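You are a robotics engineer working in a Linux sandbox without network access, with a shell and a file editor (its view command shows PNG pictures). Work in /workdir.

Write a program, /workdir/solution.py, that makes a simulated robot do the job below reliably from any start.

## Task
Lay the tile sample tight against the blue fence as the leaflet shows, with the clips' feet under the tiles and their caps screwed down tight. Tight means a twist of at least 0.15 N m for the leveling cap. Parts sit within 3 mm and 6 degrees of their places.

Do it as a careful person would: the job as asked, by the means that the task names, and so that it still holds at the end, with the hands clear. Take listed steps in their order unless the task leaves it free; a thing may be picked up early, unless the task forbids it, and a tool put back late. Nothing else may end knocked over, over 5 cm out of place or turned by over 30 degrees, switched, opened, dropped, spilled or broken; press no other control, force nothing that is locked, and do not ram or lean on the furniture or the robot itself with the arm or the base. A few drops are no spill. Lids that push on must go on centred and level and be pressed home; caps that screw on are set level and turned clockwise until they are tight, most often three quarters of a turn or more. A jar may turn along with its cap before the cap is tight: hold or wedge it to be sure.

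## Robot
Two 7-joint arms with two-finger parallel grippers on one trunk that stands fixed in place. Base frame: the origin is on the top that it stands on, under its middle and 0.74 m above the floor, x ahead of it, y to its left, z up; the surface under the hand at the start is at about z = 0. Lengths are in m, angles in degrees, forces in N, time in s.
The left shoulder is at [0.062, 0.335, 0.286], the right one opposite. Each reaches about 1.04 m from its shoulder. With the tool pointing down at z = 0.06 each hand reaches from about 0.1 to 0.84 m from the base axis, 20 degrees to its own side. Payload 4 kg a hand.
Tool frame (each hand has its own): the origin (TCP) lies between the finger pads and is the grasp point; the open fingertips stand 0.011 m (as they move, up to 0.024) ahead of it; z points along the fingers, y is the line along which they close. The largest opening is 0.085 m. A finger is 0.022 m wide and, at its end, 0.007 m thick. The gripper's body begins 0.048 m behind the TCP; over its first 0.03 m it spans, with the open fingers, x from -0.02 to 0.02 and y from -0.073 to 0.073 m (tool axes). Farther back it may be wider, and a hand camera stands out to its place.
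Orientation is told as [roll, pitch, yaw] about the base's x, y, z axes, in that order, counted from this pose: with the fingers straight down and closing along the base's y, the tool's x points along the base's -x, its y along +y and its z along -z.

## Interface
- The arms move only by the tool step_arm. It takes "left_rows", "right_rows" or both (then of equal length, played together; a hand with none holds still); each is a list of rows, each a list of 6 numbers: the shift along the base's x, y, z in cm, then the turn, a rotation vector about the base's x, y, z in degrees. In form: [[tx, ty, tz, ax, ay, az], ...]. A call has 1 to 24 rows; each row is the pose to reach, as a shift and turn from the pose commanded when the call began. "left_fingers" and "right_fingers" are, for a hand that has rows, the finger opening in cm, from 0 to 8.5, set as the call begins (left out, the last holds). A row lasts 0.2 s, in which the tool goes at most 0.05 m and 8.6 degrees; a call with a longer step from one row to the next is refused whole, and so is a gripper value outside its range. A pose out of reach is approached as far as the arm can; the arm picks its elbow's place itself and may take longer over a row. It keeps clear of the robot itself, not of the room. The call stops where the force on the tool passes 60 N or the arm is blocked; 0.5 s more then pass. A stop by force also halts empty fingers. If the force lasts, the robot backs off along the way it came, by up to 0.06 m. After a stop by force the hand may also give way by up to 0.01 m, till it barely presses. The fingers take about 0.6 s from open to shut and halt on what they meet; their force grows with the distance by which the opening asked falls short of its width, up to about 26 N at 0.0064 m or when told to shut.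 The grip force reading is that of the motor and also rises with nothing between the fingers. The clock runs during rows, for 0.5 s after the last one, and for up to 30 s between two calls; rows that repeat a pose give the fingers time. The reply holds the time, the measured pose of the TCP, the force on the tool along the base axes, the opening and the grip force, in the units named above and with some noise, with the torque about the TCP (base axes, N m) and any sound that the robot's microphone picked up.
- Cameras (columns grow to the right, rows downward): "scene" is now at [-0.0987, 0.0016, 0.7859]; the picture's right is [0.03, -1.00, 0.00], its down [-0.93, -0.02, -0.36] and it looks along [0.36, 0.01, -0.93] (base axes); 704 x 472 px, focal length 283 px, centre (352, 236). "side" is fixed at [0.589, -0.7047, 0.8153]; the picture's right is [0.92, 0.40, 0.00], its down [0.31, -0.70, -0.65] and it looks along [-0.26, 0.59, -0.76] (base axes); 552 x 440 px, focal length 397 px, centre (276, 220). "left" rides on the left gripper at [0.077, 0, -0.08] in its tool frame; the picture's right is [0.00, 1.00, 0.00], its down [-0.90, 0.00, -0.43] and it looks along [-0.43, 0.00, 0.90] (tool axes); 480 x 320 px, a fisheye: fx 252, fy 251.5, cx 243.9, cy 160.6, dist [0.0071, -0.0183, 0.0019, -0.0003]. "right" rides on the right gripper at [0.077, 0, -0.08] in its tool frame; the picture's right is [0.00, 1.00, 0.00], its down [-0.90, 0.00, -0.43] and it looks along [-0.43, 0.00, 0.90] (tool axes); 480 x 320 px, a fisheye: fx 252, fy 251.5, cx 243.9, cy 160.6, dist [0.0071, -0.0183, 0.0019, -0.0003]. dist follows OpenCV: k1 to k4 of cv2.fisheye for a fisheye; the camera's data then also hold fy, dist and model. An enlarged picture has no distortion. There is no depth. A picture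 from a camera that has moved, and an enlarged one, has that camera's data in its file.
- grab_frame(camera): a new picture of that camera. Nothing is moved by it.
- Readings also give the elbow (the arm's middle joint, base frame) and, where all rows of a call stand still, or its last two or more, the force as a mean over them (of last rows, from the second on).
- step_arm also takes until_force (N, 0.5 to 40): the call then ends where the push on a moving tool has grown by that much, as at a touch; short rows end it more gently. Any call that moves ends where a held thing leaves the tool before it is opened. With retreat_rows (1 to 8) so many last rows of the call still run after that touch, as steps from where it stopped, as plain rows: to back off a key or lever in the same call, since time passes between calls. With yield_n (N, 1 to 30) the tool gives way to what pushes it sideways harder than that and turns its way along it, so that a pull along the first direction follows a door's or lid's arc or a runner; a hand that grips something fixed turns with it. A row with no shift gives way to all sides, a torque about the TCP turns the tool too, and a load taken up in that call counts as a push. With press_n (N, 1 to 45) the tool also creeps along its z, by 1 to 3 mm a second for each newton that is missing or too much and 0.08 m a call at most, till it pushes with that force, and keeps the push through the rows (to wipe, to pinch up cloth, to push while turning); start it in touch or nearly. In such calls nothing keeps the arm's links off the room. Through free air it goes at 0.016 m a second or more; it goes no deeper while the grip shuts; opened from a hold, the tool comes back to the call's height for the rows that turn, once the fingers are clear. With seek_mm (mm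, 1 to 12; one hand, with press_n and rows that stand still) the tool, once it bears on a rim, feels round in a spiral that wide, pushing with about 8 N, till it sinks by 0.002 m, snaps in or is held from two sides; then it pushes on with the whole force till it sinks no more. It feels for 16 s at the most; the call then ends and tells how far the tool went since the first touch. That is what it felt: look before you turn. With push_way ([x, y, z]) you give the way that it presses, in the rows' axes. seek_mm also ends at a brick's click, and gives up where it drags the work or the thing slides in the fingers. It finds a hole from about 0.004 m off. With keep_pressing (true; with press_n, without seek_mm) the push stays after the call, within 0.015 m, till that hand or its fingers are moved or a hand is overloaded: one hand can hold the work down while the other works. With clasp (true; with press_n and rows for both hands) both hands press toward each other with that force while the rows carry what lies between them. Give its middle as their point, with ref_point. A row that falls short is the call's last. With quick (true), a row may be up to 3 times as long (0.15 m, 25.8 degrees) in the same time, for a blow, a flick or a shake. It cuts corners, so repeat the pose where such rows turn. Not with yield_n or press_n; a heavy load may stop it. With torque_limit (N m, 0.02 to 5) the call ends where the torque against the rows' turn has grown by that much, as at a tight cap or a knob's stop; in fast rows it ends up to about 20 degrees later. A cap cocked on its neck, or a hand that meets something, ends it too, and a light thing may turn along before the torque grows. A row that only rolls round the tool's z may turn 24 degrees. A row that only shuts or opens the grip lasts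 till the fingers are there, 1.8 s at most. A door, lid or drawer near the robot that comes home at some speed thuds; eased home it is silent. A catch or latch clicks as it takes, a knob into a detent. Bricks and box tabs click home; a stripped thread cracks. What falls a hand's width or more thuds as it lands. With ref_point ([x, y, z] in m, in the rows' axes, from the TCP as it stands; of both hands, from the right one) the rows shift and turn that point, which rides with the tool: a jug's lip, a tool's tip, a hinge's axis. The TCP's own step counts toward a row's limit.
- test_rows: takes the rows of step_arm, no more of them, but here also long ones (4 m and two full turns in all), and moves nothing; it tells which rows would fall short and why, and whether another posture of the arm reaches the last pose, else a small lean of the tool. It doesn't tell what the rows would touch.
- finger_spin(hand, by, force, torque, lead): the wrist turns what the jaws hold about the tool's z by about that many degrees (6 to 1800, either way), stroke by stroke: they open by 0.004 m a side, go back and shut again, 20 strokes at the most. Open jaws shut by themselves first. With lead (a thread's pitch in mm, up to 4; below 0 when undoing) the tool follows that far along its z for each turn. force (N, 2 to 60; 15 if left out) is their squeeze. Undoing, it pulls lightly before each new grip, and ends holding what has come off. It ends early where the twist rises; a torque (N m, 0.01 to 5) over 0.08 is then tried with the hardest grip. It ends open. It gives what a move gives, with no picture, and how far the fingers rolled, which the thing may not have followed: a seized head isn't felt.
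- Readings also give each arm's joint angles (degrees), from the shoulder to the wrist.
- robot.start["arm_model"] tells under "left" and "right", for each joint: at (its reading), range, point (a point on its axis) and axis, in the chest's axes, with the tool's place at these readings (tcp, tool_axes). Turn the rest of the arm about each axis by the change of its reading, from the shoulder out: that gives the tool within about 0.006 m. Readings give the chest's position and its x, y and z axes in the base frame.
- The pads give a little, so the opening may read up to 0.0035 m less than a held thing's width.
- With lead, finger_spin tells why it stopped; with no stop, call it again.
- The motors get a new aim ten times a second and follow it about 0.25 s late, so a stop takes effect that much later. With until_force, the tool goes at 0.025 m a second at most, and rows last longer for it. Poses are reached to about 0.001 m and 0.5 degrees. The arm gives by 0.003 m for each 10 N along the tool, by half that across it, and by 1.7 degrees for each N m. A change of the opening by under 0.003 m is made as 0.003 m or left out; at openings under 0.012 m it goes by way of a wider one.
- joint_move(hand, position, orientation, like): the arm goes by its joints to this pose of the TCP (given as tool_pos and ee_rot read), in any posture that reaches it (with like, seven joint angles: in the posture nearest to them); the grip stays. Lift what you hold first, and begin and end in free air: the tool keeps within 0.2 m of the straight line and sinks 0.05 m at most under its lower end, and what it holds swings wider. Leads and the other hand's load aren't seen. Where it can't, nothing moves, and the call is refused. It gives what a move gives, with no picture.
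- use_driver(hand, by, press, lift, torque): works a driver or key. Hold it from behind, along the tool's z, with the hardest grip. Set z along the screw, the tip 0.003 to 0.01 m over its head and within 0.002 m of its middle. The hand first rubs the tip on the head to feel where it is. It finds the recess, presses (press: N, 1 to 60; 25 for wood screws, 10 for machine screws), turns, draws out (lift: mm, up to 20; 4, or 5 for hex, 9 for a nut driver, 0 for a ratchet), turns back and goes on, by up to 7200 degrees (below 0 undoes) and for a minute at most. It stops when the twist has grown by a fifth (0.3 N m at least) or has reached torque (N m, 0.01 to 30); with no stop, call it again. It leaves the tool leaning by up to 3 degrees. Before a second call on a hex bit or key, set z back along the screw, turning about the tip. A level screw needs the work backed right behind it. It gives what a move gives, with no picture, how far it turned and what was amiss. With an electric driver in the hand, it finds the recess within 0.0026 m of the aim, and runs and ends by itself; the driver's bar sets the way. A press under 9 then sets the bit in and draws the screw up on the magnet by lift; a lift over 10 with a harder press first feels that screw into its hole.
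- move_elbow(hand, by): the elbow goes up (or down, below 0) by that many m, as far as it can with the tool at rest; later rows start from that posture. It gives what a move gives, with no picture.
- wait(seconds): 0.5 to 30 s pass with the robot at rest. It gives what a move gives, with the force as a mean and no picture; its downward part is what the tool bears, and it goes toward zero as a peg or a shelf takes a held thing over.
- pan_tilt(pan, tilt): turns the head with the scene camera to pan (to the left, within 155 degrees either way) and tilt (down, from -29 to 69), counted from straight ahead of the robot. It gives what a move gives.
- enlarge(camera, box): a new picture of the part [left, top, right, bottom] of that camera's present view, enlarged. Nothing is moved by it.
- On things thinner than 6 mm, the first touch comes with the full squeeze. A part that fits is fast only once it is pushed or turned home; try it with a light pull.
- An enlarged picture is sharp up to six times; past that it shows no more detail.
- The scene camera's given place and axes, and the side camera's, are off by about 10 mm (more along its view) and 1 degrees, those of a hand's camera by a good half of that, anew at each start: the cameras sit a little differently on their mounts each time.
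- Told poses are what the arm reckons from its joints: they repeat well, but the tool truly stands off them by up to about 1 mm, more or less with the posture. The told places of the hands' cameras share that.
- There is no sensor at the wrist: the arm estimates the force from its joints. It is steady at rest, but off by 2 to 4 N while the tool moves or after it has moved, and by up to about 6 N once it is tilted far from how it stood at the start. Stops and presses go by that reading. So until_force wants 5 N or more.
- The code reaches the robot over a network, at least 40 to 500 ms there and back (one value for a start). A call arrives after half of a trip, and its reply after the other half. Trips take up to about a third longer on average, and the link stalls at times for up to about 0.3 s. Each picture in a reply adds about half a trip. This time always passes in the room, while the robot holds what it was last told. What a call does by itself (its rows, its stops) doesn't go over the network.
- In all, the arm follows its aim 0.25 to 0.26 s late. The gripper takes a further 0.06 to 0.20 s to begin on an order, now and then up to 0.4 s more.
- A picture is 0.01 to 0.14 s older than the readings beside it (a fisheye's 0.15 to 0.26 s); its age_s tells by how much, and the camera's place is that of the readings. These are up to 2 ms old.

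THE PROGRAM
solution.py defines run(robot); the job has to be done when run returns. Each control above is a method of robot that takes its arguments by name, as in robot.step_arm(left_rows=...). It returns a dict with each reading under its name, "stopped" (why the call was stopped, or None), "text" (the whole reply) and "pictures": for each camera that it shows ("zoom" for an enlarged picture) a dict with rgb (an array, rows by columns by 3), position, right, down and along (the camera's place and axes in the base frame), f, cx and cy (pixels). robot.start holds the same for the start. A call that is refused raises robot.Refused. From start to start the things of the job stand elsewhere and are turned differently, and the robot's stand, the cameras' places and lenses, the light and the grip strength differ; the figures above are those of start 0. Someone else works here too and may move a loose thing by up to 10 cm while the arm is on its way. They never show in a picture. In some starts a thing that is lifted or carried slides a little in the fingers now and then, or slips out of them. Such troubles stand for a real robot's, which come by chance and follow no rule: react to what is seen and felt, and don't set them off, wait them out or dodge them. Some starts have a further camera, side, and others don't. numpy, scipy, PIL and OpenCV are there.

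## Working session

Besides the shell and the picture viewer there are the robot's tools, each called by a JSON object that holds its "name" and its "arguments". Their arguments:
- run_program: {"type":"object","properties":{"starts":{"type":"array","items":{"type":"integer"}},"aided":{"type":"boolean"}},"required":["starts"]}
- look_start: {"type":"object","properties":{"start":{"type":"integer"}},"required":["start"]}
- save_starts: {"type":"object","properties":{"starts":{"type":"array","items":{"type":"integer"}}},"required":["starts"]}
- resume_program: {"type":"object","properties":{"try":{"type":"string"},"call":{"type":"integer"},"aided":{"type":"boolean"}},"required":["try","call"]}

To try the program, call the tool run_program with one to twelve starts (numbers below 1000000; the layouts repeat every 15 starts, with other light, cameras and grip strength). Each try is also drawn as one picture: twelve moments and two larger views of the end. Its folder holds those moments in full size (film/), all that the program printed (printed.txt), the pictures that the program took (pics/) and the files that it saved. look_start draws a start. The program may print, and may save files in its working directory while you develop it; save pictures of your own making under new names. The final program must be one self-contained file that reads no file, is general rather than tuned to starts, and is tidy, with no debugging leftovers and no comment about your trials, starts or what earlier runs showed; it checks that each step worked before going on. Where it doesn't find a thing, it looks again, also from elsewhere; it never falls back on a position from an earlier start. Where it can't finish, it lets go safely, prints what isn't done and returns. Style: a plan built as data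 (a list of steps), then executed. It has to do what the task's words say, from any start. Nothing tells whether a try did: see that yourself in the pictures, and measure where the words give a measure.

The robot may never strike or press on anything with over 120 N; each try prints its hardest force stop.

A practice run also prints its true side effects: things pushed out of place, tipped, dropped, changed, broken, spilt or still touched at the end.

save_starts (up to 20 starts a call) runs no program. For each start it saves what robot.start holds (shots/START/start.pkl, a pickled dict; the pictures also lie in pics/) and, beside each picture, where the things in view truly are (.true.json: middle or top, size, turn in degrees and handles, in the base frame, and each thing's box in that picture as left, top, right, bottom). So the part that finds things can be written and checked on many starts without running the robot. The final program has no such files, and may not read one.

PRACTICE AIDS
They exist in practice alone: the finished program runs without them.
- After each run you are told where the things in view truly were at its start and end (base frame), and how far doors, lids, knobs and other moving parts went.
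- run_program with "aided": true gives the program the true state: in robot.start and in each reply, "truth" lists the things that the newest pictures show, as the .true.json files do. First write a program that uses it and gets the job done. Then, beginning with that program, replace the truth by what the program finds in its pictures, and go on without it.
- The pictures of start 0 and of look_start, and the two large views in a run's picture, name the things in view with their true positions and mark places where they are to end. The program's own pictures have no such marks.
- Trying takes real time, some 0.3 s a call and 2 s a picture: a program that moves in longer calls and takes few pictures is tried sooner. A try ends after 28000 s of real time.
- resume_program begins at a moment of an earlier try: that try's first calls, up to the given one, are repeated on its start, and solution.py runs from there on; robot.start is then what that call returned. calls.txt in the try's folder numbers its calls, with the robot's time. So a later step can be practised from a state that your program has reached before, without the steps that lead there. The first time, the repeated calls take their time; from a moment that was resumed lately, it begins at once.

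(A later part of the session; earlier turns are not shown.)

```bash
cd /workdir && wc -l src/*.py && cat src/30_room.py
```

```text
   289 src/10_geometry.py
   563 src/20_vision.py
   274 src/30_room.py
   175 src/40_arm.py
   324 src/50_bench.py
   470 src/60_handling.py
   306 src/70_job.py
    79 src/80_run.py
  2480 total


# ------------------------------------------------------------------------- reach and obstacles

SIDES = {"left": 1, "right": -1}
UPPER_ARM, FOREARM, HAND = 0.4208, 0.3143, 0.3095
ARM_RADIUS = 0.047
WIDE_OPEN = 0.070
CRUISE = 0.072          # a hand and its load travel no lower than this
HOVER = CRUISE + 0.012  # from here a hand looks at a part before taking it
ABOVE_ALL = 0.31        # nothing on or near the table is as tall


def shoulder(side):
    return np.array([0.06, 0.33 * SIDES[side], 0.286])


def parking_pose(side):
    x, y, _ = shoulder(side) + apply(turn(z=40 * SIDES[side]), [0.44, 0, 0])
    return flat(x, y, 0.34, -50 * SIDES[side]) @ DOWN


class Posture:
    """How an arm reaches each of several tool poses, with its elbow straight up."""

    def __init__(self, side, poses):
        poses = np.reshape(poses, (-1, 4, 4))
        self.wrists = poses[:, :3, 3] - HAND * poses[:, :3, 2]
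        x, y, z = (self.wrists - shoulder(side)).T
        span = np.sqrt(x * x + y * y + z * z)

        def corner(a, b, opposite):
            return np.arccos(np.clip((a * a + b * b - opposite ** 2) / (2 * a * b), -1, 1))

        swing = np.arctan2(y, x)
        pitch = np.arctan2(np.hypot(x, y), z) - corner(UPPER_ARM, span, FOREARM)
        bend = np.pi - corner(UPPER_ARM, FOREARM, span)
        upper = Rotation.from_euler("ZY", np.c_[swing, pitch])
        self.elbows = shoulder(side) + upper.apply([0, 0, UPPER_ARM])
        forearm = Rotation.from_euler("ZY", np.c_[swing, pitch + bend]).as_matrix()
        w = forearm.transpose(0, 2, 1) @ poses[:, :3, :3] * [-1, -1, 1]
        twist, nod = np.arctan2(w[:, 1, 2], w[:, 0, 2]), np.arccos(np.clip(w[:, 2, 2], -1, 1))
        roll = np.arctan2(w[:, 2, 1], -w[:, 2, 0])
        s = SIDES[side]
        self.joints = np.degrees(np.c_[-s * swing, pitch, 0 * pitch, bend, s * twist, nod, s * roll])
        swing, _, _, bend, twist, nod, roll = abs(self.joints).T
        self.possible = ((swing < 165) & (bend > 14) & (bend < 143.5) & (twist < 125)
                         & (nod > 5) & (nod < 110) & (roll < 168))
        near_limits = [(bend - 133) / 10, (38 - bend) / 15, (roll - 135) / 20, (20 - nod) / 15,
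                       (twist - 80) / 40]
        self.strain = np.where(self.possible, (np.maximum(near_limits, 0) ** 2).sum(0), np.inf)

    def is_smooth(self):
        """Whether the arm can go through the poses one after the other."""
        return self.possible.all() and abs(np.diff(self.joints[:, 6])).max(initial=0) < 60


def line(a, b, step=0.02):
    return np.linspace(a, b, int(np.linalg.norm(np.subtract(b, a)) / step) + 2)


def robot_bodies(side):
    """What of the robot itself is in this arm's way, as (points, distance to keep) pairs."""
    other = "left" if side == "right" else "right"
    parked = Posture(other, parking_pose(other))
    joints = [shoulder(other), parked.elbows[0], parked.wrists[0]]
    columns = [line(shoulder(s) * [1, 1, 0], shoulder(s) + [0, 0, 0.02], 0.015) for s in SIDES]
    return [(post(0.052, 0.0, 0.06, 0.012), 0.010),
            (filled((-0.115, 0.08), (-0.03, 0.03), (0.095, 0.115), 0.015), 0.012),
            (line([0, 0, 0.06], [0, 0, 0.10]), 0.045),
            (line([0, 0, 0.11], [-0.16, 0, 0.74]), 0.034),
            (np.vstack(columns), 0.060),
            (np.vstack([line(a, b) for a, b in zip(joints, joints[1:])]), 0.08),
            (line(parked.wrists[0], parking_pose(other)[:3, 3] + [0, 0, 0.06]), 0.12)]


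def leaflet_cloud():
    up = spread(0, 1, 0.065)
    faces = [np.c_[foot + (-LEAFLET_LEAN - foot) * up, 0 * up, LEAFLET_HEIGHT * up]
             for foot in (0.0, -0.07, -0.13, -LEAFLET_DEPTH)]
    return np.vstack([np.vstack(faces) + [0, y, 0] for y in spread(-0.21, 0.21, 0.02)])


def within(polygon, points):
    """How far each point lies inside a convex polygon; negative outside."""
    sides = np.roll(polygon, -1, 0) - polygon
    inward = sides[:, ::-1] * [-1, 1] / np.maximum(np.linalg.norm(sides, axis=1, keepdims=True), 1e-9)
    return ((np.asarray(points)[..., None, :2] - polygon) * inward).sum(-1).min(-1)


def box_distance(points, boxes):
    outside = np.maximum(np.maximum(boxes[:, 0] - points[:, None], points[:, None] - boxes[:, 1]), 0)
    return np.sqrt((outside ** 2).sum(-1).min(1))


@dataclass
class Load:
    """A part in a hand."""
    kind: Kind
    grip: np.ndarray        # the tool's pose in the part's frame
    width: float


def extremes(gap, load=None):
    """The corners of the hand and of what it holds, in the tool frame."""
    points = [corners(b) for b in hand_boxes(gap)]
    if load:
        points.append(apply(inv(load.grip), corners(load.kind.bounds)))
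    return np.vstack(points)


def raised(pose, height, gap, load=None, way=UP):
    """The pose, shifted along `way` till the hand's lowest point is at this height."""
    return shift(*way / way[2] * (height - apply(pose, extremes(gap, load))[:, 2].min())) @ pose


class Obstacles:
    """All that one arm has to keep clear of."""

    def __init__(self, side, board, leaflet, table, clouds):
        self.side, self.board, self.table = side, board, table
        tall = robot_bodies(side) + [(apply(leaflet, leaflet_cloud()), 0.018)]
        fences = np.vstack([filled(*f, (FENCE_TOP, FENCE_TOP), 0.007) for f in FENCES])
        clouds = [apply(board, fences), *clouds]
        groups = tall + [(cloud, 0.0025) for cloud in clouds]
        self.from_above = cKDTree(np.vstack(clouds)[:, :2])
        self.points = np.vstack([points for points, _ in groups])
        self.margins = np.concatenate([np.full(len(points), margin) for points, margin in groups])
        self.tree = cKDTree(self.points)
        self.tall = np.arange(len(self.points)) < sum(len(points) for points, _ in tall)
        own_column = np.linalg.norm(self.points[:, :2] - shoulder(side)[:2], axis=1) < 0.001
        self.tall &= ~own_column

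    def over_ground(self, points):
        """Whether the points are above the bed and the table, and high up where the table ends."""
        x, y, _ = apply(inv(self.board), points).T
        over_bed = (abs(x - np.mean(BED[0])) < np.ptp(BED[0]) / 2 + 0.005) \
            & (abs(y - np.mean(BED[1])) < np.ptp(BED[1]) / 2 + 0.005)
        ground = np.where(within(self.table, points) < -0.09, 0.28, RIB_TOP * over_bed)
        return (points[:, 2] > ground + 0.0005).all()

    def room(self, poses, gap, load=None, wanted=0.0):
        """The least spare distance of the arm to any obstacle; the search ends below `wanted`."""
        boxes, outermost = hand_boxes(gap), extremes(gap)
        posture = Posture(self.side, poses)
        least = 0.05
        for pose, wrist, elbow in zip(np.reshape(poses, (-1, 4, 4)), posture.wrists, posture.elbows):
            if not self.over_ground(np.vstack([apply(pose, outermost), wrist - [0, 0, ARM_RADIUS]])):
                return -1.0
            near = self.tree.query_ball_point(apply(pose, [0, 0, -0.06]), 0.24)
            local = apply(inv(pose), self.points[near])
            spare = [box_distance(local, boxes) - self.margins[near]]
            if load:
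                spare.append(box_distance(apply(load.grip, local), load.kind.bounds[None]) - self.margins[near])
            for a, b in ((apply(pose, [0, 0, -0.19]), wrist), (wrist, elbow)):
                offsets = self.points[self.tall] - a
                along = np.clip(offsets @ (b - a) / ((b - a) @ (b - a)), 0, 1)
                distance = np.linalg.norm(offsets - along[:, None] * (b - a), axis=1)
                spare.append(distance - self.margins[self.tall] - ARM_RADIUS)
            least = min(least, np.concatenate(spare).min())
            if least < wanted:
                break
        return least

    def hazard(self, path, load):
        """A measure of the harm that the load could do or take if it fell on this path."""
        clouds = np.array([apply(pose @ inv(load.grip), load.kind.cloud) for pose in path])
        over_things = self.from_above.query(clouds[..., :2])[0].min(1) < 0.02
        to_edge = within(self.table, clouds.mean(1))
        return (1 + 3 * over_things + 10 * ramp(-to_edge, -0.12, -0.04) + 60 * (clouds[..., 2].min(1) - CRUISE)).sum()

    def can_descend(self, pose, gap, way=UP, spare=0.0):
        """Whether the hand can come down to this pose, and leave it, along `way`."""
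        path = [pose] + straight(pose, raised(pose, HOVER, gap, way=way), 0.012)
        return Posture(self.side, path).possible.all() and self.room(path, gap, wanted=spare) >= spare


# ---------------------------------------------------------------------------------------- paths

def straight(start, goal, step=0.04, angle=7.5, least=1):
    """Evenly spaced poses after `start`, up to `goal`."""
    way, about = goal[:3, 3] - start[:3, 3], turn_vector(goal @ inv(start))
    n = int(max(least, np.ceil(np.linalg.norm(way) / step), np.ceil(np.linalg.norm(about) / angle)))
    return [placed(turn(*about * i / n) @ start, start[:3, 3] + way * i / n) for i in range(1, n + 1)]


def polar(side, pose):
    """A tool pose as seen from the shoulder: the wrist's bearing and distance, the tool's height,
    its lean (two numbers) and its roll."""
    x, y, _ = apply(pose, [0, 0, -HAND]) - shoulder(side)
    bearing = np.degrees(np.arctan2(y, x))
    local = turn(z=-bearing) @ pose @ DOWN
    tip = tipping(local)
    return np.array([bearing, np.hypot(x, y), pose[2, 3], tip[0], tip[1], heading(turn(*-tip) @ local)])


def sweep(side, start, goal, turns, bulge, height, outermost):
    """A path round the shoulder that keeps the hand's outermost points above `height`."""
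    a, b = polar(side, start), polar(side, goal)
    b[5] = a[5] + wrap(b[5] - a[5]) + 360 * turns
    share = np.linspace(0, 1, 240)
    bearing, radius, z, tip_x, tip_y, roll = (a + share[:, None] * (b - a)).T
    radius = np.maximum(radius + bulge * np.sin(np.pi * share), min(a[1], b[1], 0.255))
    swing = Rotation.from_rotvec(np.outer(bearing, [0, 0, 1]), degrees=True)
    rotations = (swing * Rotation.from_rotvec(np.c_[tip_x, tip_y, 0 * z], degrees=True)
                 * Rotation.from_rotvec(np.outer(roll, [0, 0, 1]), degrees=True))
    poses = np.tile(np.eye(4), (len(z), 1, 1))
    poses[:, :3, :3] = rotations.as_matrix() @ DOWN[:3, :3]
    z = np.maximum(z, height - (poses[:, 2, :3] @ outermost.T).min(1))
    stretch = max(0.70, *(np.linalg.norm(apply(pose, [0, 0, -HAND]) - shoulder(side)) for pose in (start, goal)))
    radius = np.minimum(radius, np.sqrt(stretch ** 2 - (z - HAND * poses[:, 2, 2] - shoulder(side)[2]) ** 2))
    poses[:, :3, 3] = shoulder(side) + swing.apply(np.outer(radius, [1, 0, 0])) + HAND * poses[:, :3, 2]
    poses[:, 2, 3] = z
    effort = np.maximum(np.linalg.norm(np.diff(poses[:, :3, 3], axis=0), axis=1) / 0.04,
                        np.degrees((rotations[1:] * rotations[:-1].inv()).magnitude()) / 7.0)
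    done = np.r_[0, np.cumsum(effort + 1e-9)]
    rows = np.searchsorted(done, np.linspace(0, done[-1], int(done[-1]) + 2)[1:-1])
    return [poses[0], *poses[rows], poses[-1]]


def legs(start, goal):
    """A straight stretch of a path with a pause at either end, so that no corner is cut."""
    return [start, *straight(start, goal), goal] if np.linalg.norm((goal - start)[:3, 3]) > 0.002 else []


def routes(obstacles, start, goal, gap, load):
    """Yields free paths from one pose to another, the plainest first: up, across and down."""
    side, outermost = obstacles.side, extremes(gap, load)

    def aloft(pose):
        return max(pose, raised(pose, CRUISE, gap, load), key=lambda p: p[2, 3])

    def is_safe(path):
        """A load is carried low and over the table."""
        points = np.array(path)[:, :3, 3]
        return not load or (within(obstacles.table, points).min() > inset and points[:, 2].max() < 0.21)

    def link(a, b, turns, bulge=0.0, height=CRUISE):
        across = sweep(side, a, b, turns, bulge, height, outermost)
        path = legs(a, across[0]) + across[1:] + legs(across[-1], b)
        free = (Posture(side, path[min(2, len(path) - 1):]).is_smooth() and is_safe(path)
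                and obstacles.room(path, gap, load, wanted) >= wanted)
        return path if free else None

    def any_link(a, b):
        return link(a, b, 0) or link(a, b, 1) or link(a, b, -1)

    first, last = aloft(start), aloft(goal)
    up, down = legs(start, first), legs(last, goal)
    wanted = min(0.010, obstacles.room([first, last], gap, load, -1.0) - 0.002)
    inset = min(0.07, *within(obstacles.table, [first[:3, 3], last[:3, 3]])) - 0.015
    detours = sorted(itertools.product((0, 1, -1), (0, -0.07, 0.07, -0.15, 0.15), (CRUISE, 0.14, 0.21)),
                     key=lambda d: 0.02 * abs(d[0]) + 0.6 * abs(d[1]) + d[2])
    paths = filter(None, (link(first, last, *detour) for detour in detours))
    for path in sorted(paths, key=lambda p: obstacles.hazard(p, load)) if load else paths:
        yield up + path + down

    # In a tight spot, grow trees of free paths out from both ends till they meet.
    random = np.random.default_rng(0)
    heads, tails = [(first, up)], [(last, down)]
    for i in range(400):
        tree = (heads, tails)[i % 2]
        pose, known = tree[random.integers(len(tree))]
        stop = aloft(placed(turn(z=random.normal(0, 35)) @ pose, pose[:3, 3] + random.normal(0, 0.07, 3)))
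        if Posture(side, stop).strain[0] > 2 or obstacles.room([stop], gap, load) < wanted:
            continue
        path = any_link(pose, stop) if tree is heads else any_link(stop, pose)
        if path:
            tree.append((stop, known + path + [stop] if tree is heads else [stop] + path + known))
            pairs = [(tree[-1], tail) for tail in tails] if tree is heads else [(head, tree[-1]) for head in heads]
            for (a, before), (b, after) in sorted(pairs, key=lambda pair: apart(pair[0][0], pair[1][0]))[:3]:
                path = any_link(a, b)
                if path:
                    yield before + path + after
```

```bash
cd /workdir && cat src/60_handling.py
```

```text
# --------------------------------------------------------------------------- taking and carrying

STROKE = 230.0              # one turn of the wrist on a cap
STAND_OFF = 0.006           # fingers that are to push a tile come down this far from it
PUSHING_GAPS = (WIDE_OPEN, 0.020)       # for a tile's long side and for its end
PRESSING_GAP, PRESS = 0.024, 0.004      # fingers that draw a tile by its top aim this far into it
CLIP_RUN = 0.024            # a clip is set down this far out from its place
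LYING = 100.0               # how far a clip or cap on its side is tipped
SAFE_LEAN = {CLIP: 14.0, CAP: 25.0}     # let go at this lean, it rights itself
TIME_TO_GRIP = 4.0          # seconds from the last look at a part till the fingers have it
MOST_LEAN = 48.0            # of the tool, as it sets a part down

# Where a toppled part can be pinched: a point, the width there, and whether along the part's axis.
HOLDS = {CLIP: [*(((0, 0, z), CLIP.width, False) for z in (0.024, 0.030, 0.036)),
                *(((x, 0, 0.00115), 0.0023, True) for x in (-0.018, 0.018))],
         CAP: [*(((0, 0, z), CAP.width, False) for z in (0.018, 0.022)),
               ((0, 0, 0.002), 0.0352, False), ((0, 0, 0.014), 0.028, True)]}


@dataclass(eq=False)
class Grip:
    """A way to hold a part."""
    pose: np.ndarray        # of the tool, in the part's frame
    width: float
    opening: float
    drawback: float


def slant(grip):
    """The angle between the tool's pose on a part and a plain grip from above."""
    return np.degrees(np.arccos(np.clip(-grip[..., 2, 2], -1, 1)))


def leaning_pad(gap, tilt):
    """The tool's pose, leaning about the line of closing, and points on a finger's pad in that pose."""
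    pose, tip = turn(y=tilt) @ DOWN, fingertip(gap)
    return pose, apply(pose, filled((-0.011, 0.011), (0, 0), (tip - 0.037, tip), 0.001))


def grip_pose(kind, yaw, tilt, offset=0.0):
    """The tool's pose that brings the pads onto an upright part."""
    pose, pad = leaning_pad(kind.width, tilt)
    z = max(kind.grip_height - pad[:, 2].mean(), kind.collar - pad[:, 2].min())
    touching = pad[pad[:, 2] + z < kind.size[2]]
    return turn(z=yaw) @ shift(offset - touching[:, 0].mean(), 0, z) @ pose


def upright_grips(kind):
    tilts = (0, 12, -12, 24, -24, 34, -34, 44, -44)
    if kind.is_tile:
        ways = itertools.product((90, -90), tilts, (0, 0.015, -0.015, 0.03, -0.03), (0, 0.009))
    else:
        ways = itertools.product(range(0, 360, 15), tilts, [0], (0, 0.009))
    return [Grip(grip_pose(kind, yaw, tilt, offset), kind.width, kind.opening - narrower,
                 (tilt / 25) ** 2 + abs(tilt) / 40 + 30 * abs(offset) + 50 * narrower
                 + 0.4 * abs(np.sin(np.radians(yaw))) * (kind is CLIP))
            for yaw, tilt, offset, narrower in ways]


GRIPS = {kind: upright_grips(kind) for kind in KINDS}


def rests(kind, grip, gap, spare=0.0):
    """Yields the poses in which a grip lets a part be set on the table: upright, leaning, on its side."""
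    about, hand = np.cross(-grip[:3, 2], UP), apply(grip, extremes(gap))
    for angle in [0.0] if kind.is_tile else [0.0, SAFE_LEAN[kind] / 2, SAFE_LEAN[kind], LYING]:
        pose = kind.grounded(turn(*about / max(np.linalg.norm(about), 1e-9) * angle))
        if kind.is_tile or lean(pose @ grip) < MOST_LEAN and apply(pose, hand)[:, 2].min() > spare - 0.001:
            yield pose


def toppled_grips(part):
    """Yields the grips on a clip or cap that lies on its side or its head. Those that can right it are best."""
    kind, axis, on_head = part.kind, part.pose[:3, 2], part.pose[2, 2] < -0.8
    surface, ground = np.vstack([kind.hull, kind.cloud]), apply(part.pose, kind.hull)[:, 2].min()
    for (point, width, lengthwise), tilt in itertools.product(HOLDS[kind], range(-56, 57, 8)):
        if on_head:
            lines = [] if lengthwise else apply(placed(part.pose, 0), lathe((1.0, 0.0), sides=12))
        else:
            lines = np.outer([1, -1], axis if lengthwise else np.cross(UP, axis))
        hold, (pose, pad) = shift(*apply(part.pose, point)), leaning_pad(width, tilt)
        depths = {min(depth, hold[2, 3] - ground - 0.0015) for depth in (0.010, 0.0055, 0.003)}
        for closing, depth in itertools.product(lines, (d for d in depths if d > 0.002)):
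            hold[:3, :3] = Rotation.align_vectors([closing, UP], [[0, 1, 0], UP], [1e6, 1])[0].as_matrix()
            z = -depth - pad[:, 2].min()
            grip = inv(part.pose) @ hold @ shift(-pad[abs(pad[:, 2] + z) < 0.001, 0].mean(), 0, z) @ pose
            points = apply(inv(grip), surface)
            if box_distance(points[abs(points[:, 1]) > width / 2 + 0.0015], hand_boxes(width)).min(initial=1) < 0.002:
                continue
            onward = min(((lean(rest @ grip) / 25) ** 2 + lean(rest) / 6 for rest in rests(kind, grip, width, 0.002)),
                         default=np.inf)
            for room in (0.020, 0.011):
                yield Grip(grip, width, width + room, (tilt / 25) ** 2 + onward + 0.004 / depth + 0.01 / room)


def grips_on(part):
    if part.stands:
        return GRIPS[part.kind]
    if part.kind.is_tile or part.pose[2, 2] > 0.8:
        return [replace(grip, pose=shift(z=up) @ grip.pose, drawback=grip.drawback + 300 * up)
                for grip in GRIPS[part.kind] for up in (0.0, 0.0025, 0.005)]
    return list(toppled_grips(part))


def pushing_poses(gap):
    """Tool poses that touch a tile's edge with the fingers' sides, each with its drawback.

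    Their frame lies under the middle of that edge, with x pointing away from the tile."""
    for yaw, tilt in itertools.product((0, 180), (0, 12, -12, 24, -24, 34, -34)):
        pose, pad = leaning_pad(gap, tilt)
        pose, pad = turn(z=yaw) @ pose, apply(turn(z=yaw), pad)
        z = 0.003 - pad[:, 2].min()
        yield shift(-pad[pad[:, 2] + z <= GREEN.size[2], 0].min(), 0, z) @ pose, (tilt / 20) ** 2 + abs(tilt) / 30


def pressing_poses(kind):
    """Tool poses with the fingertips on a tile's top, in the tile's frame, each with its drawback."""
    for yaw, tilt, offset in itertools.product(range(0, 360, 90), (0, 12, -12, 24, -24), (0, 0.25, -0.25)):
        pose, pad = leaning_pad(PRESSING_GAP, tilt)
        tip = pad[pad[:, 2] < pad[:, 2].min() + 0.0005].mean(0)
        yield (flat(0, offset * kind.size[1], kind.size[2], yaw) @ shift(*-tip) @ pose,
               (tilt / 20) ** 2 + 6 * abs(offset) + 0.5 * (yaw % 180 > 0))


def letting_go(kind):
    """The opening that lets a part go."""
    return kind.width + (0.007 if kind.is_tile else 0.011)


def landings(place):
    """Where a part may be set down on its way to its place, as (pose on the board, drawback) pairs."""
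    if place.kind is CAP:
        return [(flat(place.x, place.y, THREAD_START, yaw), 0.0) for yaw in range(0, 360, 15)]
    shifts = [(CLIP_RUN, 0.0)] if place.kind is CLIP else [(x, 0.004) for x in (0.016, 0.023, 0.030, 0.036)]
    return [(shift(x, y) @ place.pose @ turn(z=yaw), 5 * x) for x, y in shifts for yaw in (0, 180)]


def circling(pose, axis, angle, step=22.0, sink=0.0):
    """The poses that turn the tool round the plumb line through a point. Only a plain roll may be fast."""
    rolls = lean(pose) < 2.0 and np.linalg.norm(pose[:2, 3] - axis[:2]) < 0.002
    n = int(np.ceil(abs(angle) / (step if rolls else min(step, 8.0))))
    return [shift(*axis[:2], -sink * i / n) @ turn(z=angle * i / n) @ shift(*-axis[:2]) @ pose for i in range(1, n + 1)]


def turned(start, pose):
    """How far a pose has turned clockwise from another; it may also have sprung back a little."""
    return (heading(start) - heading(pose) + 10) % 360 - 10


def stroke_strain(side, poses):
    """How far each pose is from having the wrist wound up for a clockwise stroke."""
    return abs(Posture(side, poses).joints[:, 6] + SIDES[side] * STROKE / 2) / 20


@dataclass
class Grasp:
    arm: Arm
    part: Part
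    grip: Grip
    direct: bool            # whether the part can go to its place in this grip

    @property
    def pose(self):
        return self.part.pose @ self.grip.pose

    @property
    def way_out(self):
        return -self.pose[:3, 2] if self.part.stands else UP

    def above(self, height):
        return raised(self.pose, height, self.grip.opening, way=self.way_out)


class Handler(Bench):
    """Takes parts from the table and carries them."""

    def landing_costs(self, arm, place, grips):
        """For each tool pose on the part (rows), the cost of each landing (columns)."""
        poses, drawbacks = zip(*landings(place))
        tools = arm.board @ np.array(poses)[None] @ np.array(grips)[:, None]
        costs = Posture(arm.side, tools).strain + (stroke_strain(arm.side, tools) if place.kind is CAP else 0)
        return costs.reshape(len(grips), -1) + drawbacks

    def landing(self, arm, place, grip):
        """The part's best free landing in this grip, or None."""
        costs = self.landing_costs(arm, place, [grip])[0]
        obstacles, gap = self.obstacles(arm), letting_go(place.kind)
        for i in np.argsort(costs)[:min(8, np.isfinite(costs).sum())]:
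            pose = arm.board @ landings(place)[i][0]
            if place.kind is CAP:
                free = self.can_screw(arm, place, pose @ grip)
            else:
                run = shift(*(arm.board @ place.pose - pose)[:3, 3] * (place.kind is CLIP))
                free = (all(obstacles.can_descend(pose @ grip, opening) for opening in (gap, place.kind.width))
                        and obstacles.room([run @ pose @ grip], gap) >= 0)
            if free:
                return pose
        return None

    def can_screw(self, arm, place, pose):
        """Whether the hand can come down on a cap in this pose and make a whole stroke from it."""
        obstacles, gap = self.obstacles(arm, [place, Place(CLIP, place.x, place.y, BED_TOP)]), letting_go(CAP)
        path = circling(pose, apply(arm.board, place.pose[:3, 3]), -STROKE)
        return (Posture(arm.side, path).is_smooth() and obstacles.can_descend(pose, gap)
                and obstacles.room(path, gap) >= 0)

    def choose(self, parts, place=None):
        """The easiest way to take one of these parts, or None. One that brings it to the place comes first."""
        options = []
        for part in parts:
            grips = grips_on(part)
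            poses, drawbacks = np.reshape([g.pose for g in grips], (-1, 4, 4)), [g.drawback for g in grips]
            for arm in self.arms if grips else []:
                costs = self.effort(arm, part.pose @ poses) + drawbacks
                options += [(cost + 3.5, Grasp(arm, part, grip, False)) for cost, grip in zip(costs, grips)]
                if place:
                    costs += self.landing_costs(arm, place, poses).min(1)
                    options += [(cost, Grasp(arm, part, grip, True)) for cost, grip in zip(costs, grips)
                                if slant(grip.pose) < (13 if part.kind is CAP else 25)]
        obstacles = functools.cache(lambda arm, part: self.obstacles(arm, [part]))
        can_land = functools.cache(lambda arm, grip: self.landing(arm, place, grip.pose) is not None)
        for _, grasp in sorted((o for o in options if np.isfinite(o[0])), key=lambda option: option[0]):
            if (obstacles(grasp.arm, grasp.part).can_descend(grasp.pose, grasp.grip.opening, grasp.way_out)
                    and (not grasp.direct or can_land(grasp.arm, grasp.grip))):
                return grasp
        return None

    def shove(self, arm, pose, gap, way, distance, overshoot=0.0, force=22):
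        """Comes down beside a tile, pushes it along `way` with the fingers' sides, and backs off."""
        self.travel(arm, shift(z=0.012) @ pose, gap)
        if arm.lower(arm.pose[2, 3] - pose[2, 3]) > 0.003:
            raise Setback("the fingers came down on a tile")
        arm.bear(way * (distance + overshoot - way @ (arm.pose - pose)[:3, 3]), 0.003, until_force=force)
        arm.bear(way * (min(0.0, distance - way @ (arm.aim - pose)[:3, 3]) - 0.004), 0.005)

    def draw(self, arm, pose, gap, way, distance):
        """Presses the fingertips on a tile's top, draws it along `way`, and backs off."""
        self.travel(arm, shift(z=0.012) @ pose, gap)
        arm.lower(arm.pose[2, 3] - pose[2, 3] + 0.005)
        arm.bear(-PRESS * UP)
        arm.bear(way * distance, 0.004, until_force=25)
        arm.bear((PRESS + 0.006) * UP, 0.004)

    def can_slide(self, part, way, distance, obstacles):
        """Whether a tile can go that far without leaving the table or closing in on anything."""
        steps = np.outer(spread(0, distance, 0.01), way)
        swept = np.vstack([part.cloud + step for step in steps[1:]])
        heights = apply(inv(part.pose), obstacles.points)[:, 2]
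        points = obstacles.points[(heights > 0.003) & (heights < 0.05)]
        room = np.array([box_distance(apply(inv(part.pose), points - step) * [1, 1, 0], part.kind.bounds[None])
                         for step in steps])
        return ((room > np.minimum(room[0], 0.008) - 0.001).all() and within(self.outline_of_table(), swept).min() > 0
                and not (part.stands and on_board(self.board, swept)))

    def rakes(self, part):
        """Yields the free ways to slide a loose tile to where a hand can take it, by its edge or else by its top."""
        kind, options = part.kind, []
        obstacles = functools.cache(lambda arm: self.obstacles(arm, [part]))
        grips = shift(z=0.005 * (not part.stands)) @ part.pose @ [g.pose for g in GRIPS[kind] if g.drawback < 0.01]
        for yaw, distance in itertools.product(range(0, 360, 45), (0.04, 0.08, 0.12)):
            facing = flat(*part.pose[:3, 3], heading(part.pose) + yaw)
            way, axis = -facing[:3, 0], yaw // 90 % 2
            after = [Posture(arm.side, end).strain[0] for arm in self.arms for end in shift(*way * distance) @ grips
                     if obstacles(arm).can_descend(end, kind.opening)]
            if not after or not self.can_slide(part, way, distance, obstacles(self.arms[0])):
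                continue
            touches = [(drawback + 3, part.pose @ pose, PRESSING_GAP, self.draw)
                       for pose, drawback in pressing_poses(kind)]
            if part.stands and yaw % 90 == 0:
                edge, gap = facing @ shift(kind.size[axis] / 2 + STAND_OFF), PUSHING_GAPS[axis]
                touches += [(drawback, edge @ pose, gap, self.shove) for pose, drawback in pushing_poses(gap)]
            options += [(min(after) + 3 * distance + drawback, arm, *touch, way * distance)
                        for drawback, *touch in touches for arm in self.arms]
        for arm, pose, gap, means, way in self.by_ease(options):
            path = straight(pose, shift(*way * 1.1) @ pose, 0.015)
            if (obstacles(arm).can_descend(pose, gap) and Posture(arm.side, path).is_smooth()
                    and obstacles(arm).room(path, gap) >= 0):
                yield arm, pose, gap, means, way

    def rake(self, part):
        """Slides a tile that no hand can take to where one can. False if there is no way to."""
        for confirmed in (False, True) if part.stands else (True,):
            arm, pose, gap, means, way = next(self.rakes(part), [None] * 5) if part.kind.is_tile else [None] * 5
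            if arm is None:
                return confirmed and part.stands
            if not confirmed:
                self.travel(arm, raised(pose, HOVER + 0.02, gap, way=-pose[:3, 2]), gap)
                if part not in self.look(arm, part):
                    raise self.lose(part, "is no longer where it was")
        distance = np.linalg.norm(way)
        means(arm, pose, gap, way / distance, distance + STAND_OFF)
        part.pose = shift(*way) @ part.pose
        arm.rise()
        if not part.stands:
            raise self.lose(part, "had to be drawn clear")
        return True

    def approach(self, place):
        """Brings a hand over a part for this place, and returns the grasp that its camera confirms."""
        kind, seen, looker = place.kind, [], None
        for _ in range(10):
            if place in self.laid:
                raise Setback(f"the {kind.name} is at its place already")
            parts = [part for part in self.loose if part.kind is kind and part.stands]
            grasp = self.choose(parts, place)
            if grasp is None:
                if not (self.tidy() or any(self.rake(part) for part in parts)):
                    self.search(kind, self.count(kind) + 1)
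                continue
            arm, part, hover = grasp.arm, grasp.part, grasp.above(HOVER)
            if (arm is looker and part in seen and apart(arm.pose, hover) < 0.03
                    and np.linalg.norm(turn_vector(hover @ inv(arm.pose))) < 35):
                return grasp
            self.travel(arm, hover, grasp.grip.opening)
            seen, looker = self.look(arm, part), arm
            if part not in seen:
                self.loose = [other for other in self.loose if other is not part]
                self.take_stock(part.middle)
        raise Setback(f"no {kind.name} stays in sight")

    def take(self, grasp):
        """Looks at a part once more from just above it, grips it and lifts it."""
        arm, part, kind, grip = grasp.arm, grasp.part, grasp.part.kind, grasp.grip
        hover, clear = grasp.above(HOVER), min(HOVER, part.cloud[:, 2].max() + 0.006)
        arm.way_out = grasp.way_out
        arm.follow(straight(arm.pose, hover) + straight(hover, grasp.above(clear), 0.02), grip.opening)
        arm.wait_till(part.time - TIME_TO_GRIP)
        alike = [p for p in self.parts(arm.board) if p.kind is kind and p is not part and not kind.is_tile]
        view = arm.close_view(part).without(alike)
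        part.advance(view.time)
        doubt = 0.004 if part.drift is None else 0.008
        result = fit([view], kind, part.pose, doubt=doubt)
        if result.agreement < 0.45 or apart(result.pose, part.pose) > 1.25 * doubt:
            raise self.lose(part, "is no longer where it was")
        part.pose = placed(part.pose, result.pose[:3, 3]) if kind is CAP and lean(part.pose) < 30 else result.pose
        part.advance(view.time + TIME_TO_GRIP)
        if apart(arm.pose, grasp.above(clear)) > 0.001:
            arm.settle(grasp.above(clear))
        if arm.lower(arm.pose[2, 3] - grasp.pose[2, 3]) > 0.003:
            raise self.lose(part, "has something beside it that the fingers met")
        arm.wait_till(part.time - 0.5)
        part.advance(arm.time + 0.5)
        arm.fingers(0)
        hold = inv(part.pose) @ arm.pose
        if abs(arm.gap - grip.width) > min(0.003, grip.width / 2):
            raise self.lose(part, "isn't between the fingers as it should be")
        closing = hold[:3, 1]       # along this line the fingers have centred it
        arm.load = Load(kind, shift(*closing * (closing @ (grip.pose - hold)[:3, 3])) @ hold, arm.gap)
        self.loose.remove(part)
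        arm.rise()

    def fetch(self, place):
        """Takes a part in a grip that can bring it to this place. Returns the arm and the landing."""
        for _ in range(3):
            grasp = self.approach(place)
            self.take(grasp)
            landing = self.landing(grasp.arm, place, grasp.arm.load.grip) if grasp.direct else None
            if landing is not None:
                return grasp.arm, landing
            self.put_aside(grasp.arm)
        raise Setback(f"no grip brings the {place.kind.name} to its place")

    def carry(self, arm, pose, aside=0.0):
        """Carries the load to above a pose and measures how it lies in the hand. Returns the picture."""
        load = arm.load
        hover = raised(pose @ load.grip, CRUISE, arm.gap, load)
        self.travel(arm, shift(*-aside * hover[:3, 0] * [1, 1, 0]) @ hover)
        held = arm.held()
        view = arm.close_view(held)
        if load.kind is CAP:
            self.hide_laid(view, arm, [CAP])
        x, y, z = view.carrier[:3, :3].T
        spins = load.kind is CLIP       # it turns easily about its stem

        def fitted(slide, pitch):
            freedoms = [np.r_[slide * x, 0, 0, 0], np.r_[0.0007 * y, 0, 0, 0], np.r_[slide * z / 2, 0, 0, 0],
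                        np.r_[0, 0, 0, pitch * y], np.r_[0, 0, 0, 16.0 * spins * held.pose[:3, 2]]]
            return fit([view], load.kind, held.pose, np.array(freedoms), doubt=0.003 + max(slide, 0.003 * spins))

        firm, slid = fitted(0.0006, 0.3), fitted(0.006, 8.0)
        result = firm if firm.agreement >= max(0.6, slid.agreement - 0.15) else slid
        if result.agreement < 0.6:
            raise Askew(f"the {load.kind.name} lies askew in the hand")
        load.grip = inv(result.pose) @ view.carrier
        if load.kind is CAP and slant(load.grip) < 2.5:
            load.grip = turn(*-tipping(load.grip @ DOWN)) @ load.grip
        return view

    def set_down(self, arm, pose, clearance):
        """Lowers the load to a pose from `clearance` above it. Returns how much higher it came to rest."""
        goal = pose @ arm.load.grip
        arm.settle(shift(z=clearance) @ goal)
        beyond = 0.004 if arm.load.kind.is_tile else 0.001      # a tile's height in the hand shows less well
        return arm.lower(arm.pose[2, 3] - goal[2, 3] + beyond) - beyond

    def free_spots(self, arm, rest):
        """Yields poses on the table for the load, resting in this way, in which it is easy to take again."""
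        kind, grip, place = arm.load.kind, arm.load.grip, self.next_place(arm.load.kind)
        if lean(rest) < 45:
            plain = [g for g in GRIPS[kind] if g.drawback < 0.01][::12 if kind is CAP else 1]
            takers = [(other, g.pose, g.opening) for other in self.arms for g in plain
                      if self.landing(other, place, g.pose) is not None]
        else:
            best = sorted(toppled_grips(Part(kind, rest)), key=lambda g: g.drawback)[:12]
            takers = [(other, rest @ g.pose, g.opening) for other in self.arms for g in best]
        points = [p for p in filled((0.08, 0.60), (-0.52, 0.52), (0, 0), 0.04)
                  if within(self.outline_of_table(), p) > 0.07 + kind.size[1] / 2 and not on_board(self.board, p, 0.03)]
        spots = np.array([flat(*p, yaw) for p in points for yaw in range(0, 360, 30)])
        onward = [Posture(other.side, spots @ pose).strain + 0.3 * (other is not arm) for other, pose, _ in takers]
        costs = self.effort(arm, spots @ rest @ grip) + np.min(onward, axis=0, initial=9.0)
        obstacles = {other: self.obstacles(other) for other in self.arms}
        runs = spread(0, 0.12 * (kind is CLIP and lean(rest) > 45), 0.03)       # on its side it may creep on
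        for spot in spots[np.argsort(costs)[:np.isfinite(costs).sum()]]:
            cloud = np.vstack([apply(spot @ rest @ shift(z=run), kind.cloud) for run in runs])
            cloud[:, 2] = np.maximum(cloud[:, 2], 0)
            if (obstacles[arm].tree.query(cloud)[0].min() > 0.025 and not on_board(self.board, cloud, 0.015)
                    and within(self.outline_of_table(), cloud).min() > 0.03
                    and obstacles[arm].can_descend(shift(z=0.002) @ spot @ rest @ grip, arm.gap + 0.018)
                    and (not takers or any(obstacles[other].can_descend(spot @ pose, opening + 0.01)
                                           for other, pose, opening in takers))):
                yield spot @ rest

    def put_aside(self, arm):
        """Sets the load down on a free spot of the table, upright if the grip allows it."""
        load, sure = arm.load, True
        for _ in range(3):
            spot = next((spot for rest in rests(load.kind, load.grip, arm.gap)
                         for spot in self.free_spots(arm, rest)), None)
            if spot is None:
                raise Trouble(f"there is no free spot for the {load.kind.name}")
            before = load.grip
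            try:
                self.carry(arm, spot)
            except Askew:
                sure = False
            if np.linalg.norm(turn_vector(load.grip @ inv(before))) < 4:
                break
        sure &= abs(self.set_down(arm, spot, 0.025)) < 0.004
        arm.release(min(0.085, arm.gap + 0.018))
        if sure and spot[2, 2] > 0.9999:
            self.loose.append(Part(load.kind, spot))
            return arm.rise()
        self.missing.append(Part(load.kind, spot))
        arm.rise()
        self.find_missing()

    def meet(self, part):
        """A way to take a stray part, or None. One that is on the move is met where it will be."""
        now = max(arm.time for arm in self.arms)
        for delay in (0,) if part.drift is None else (22, 34, 46, 58):
            part.advance(now + delay)
            grasp = self.choose([part])
            if grasp or part.drift is None:
                return grasp
        part.advance(now)
        raise self.lose(part, "is on the move where no hand can take it")

    def tidy(self):
        """Takes the parts that lie toppled or on something, and stands them on the table. True if it took any."""
        for turns in range(8):
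            strays = sorted((p for p in self.loose if not p.stands), key=lambda p: (p.drift is None, -p.middle[2]))
            grasp = next(filter(None, map(self.meet, strays)), None)
            if grasp is None:
                return any(map(self.rake, strays)) or turns > 0
            self.travel(grasp.arm, grasp.above(HOVER), grasp.grip.opening)
            self.take(grasp)
            self.put_aside(grasp.arm)
        raise Setback("a part doesn't come to stand")
```

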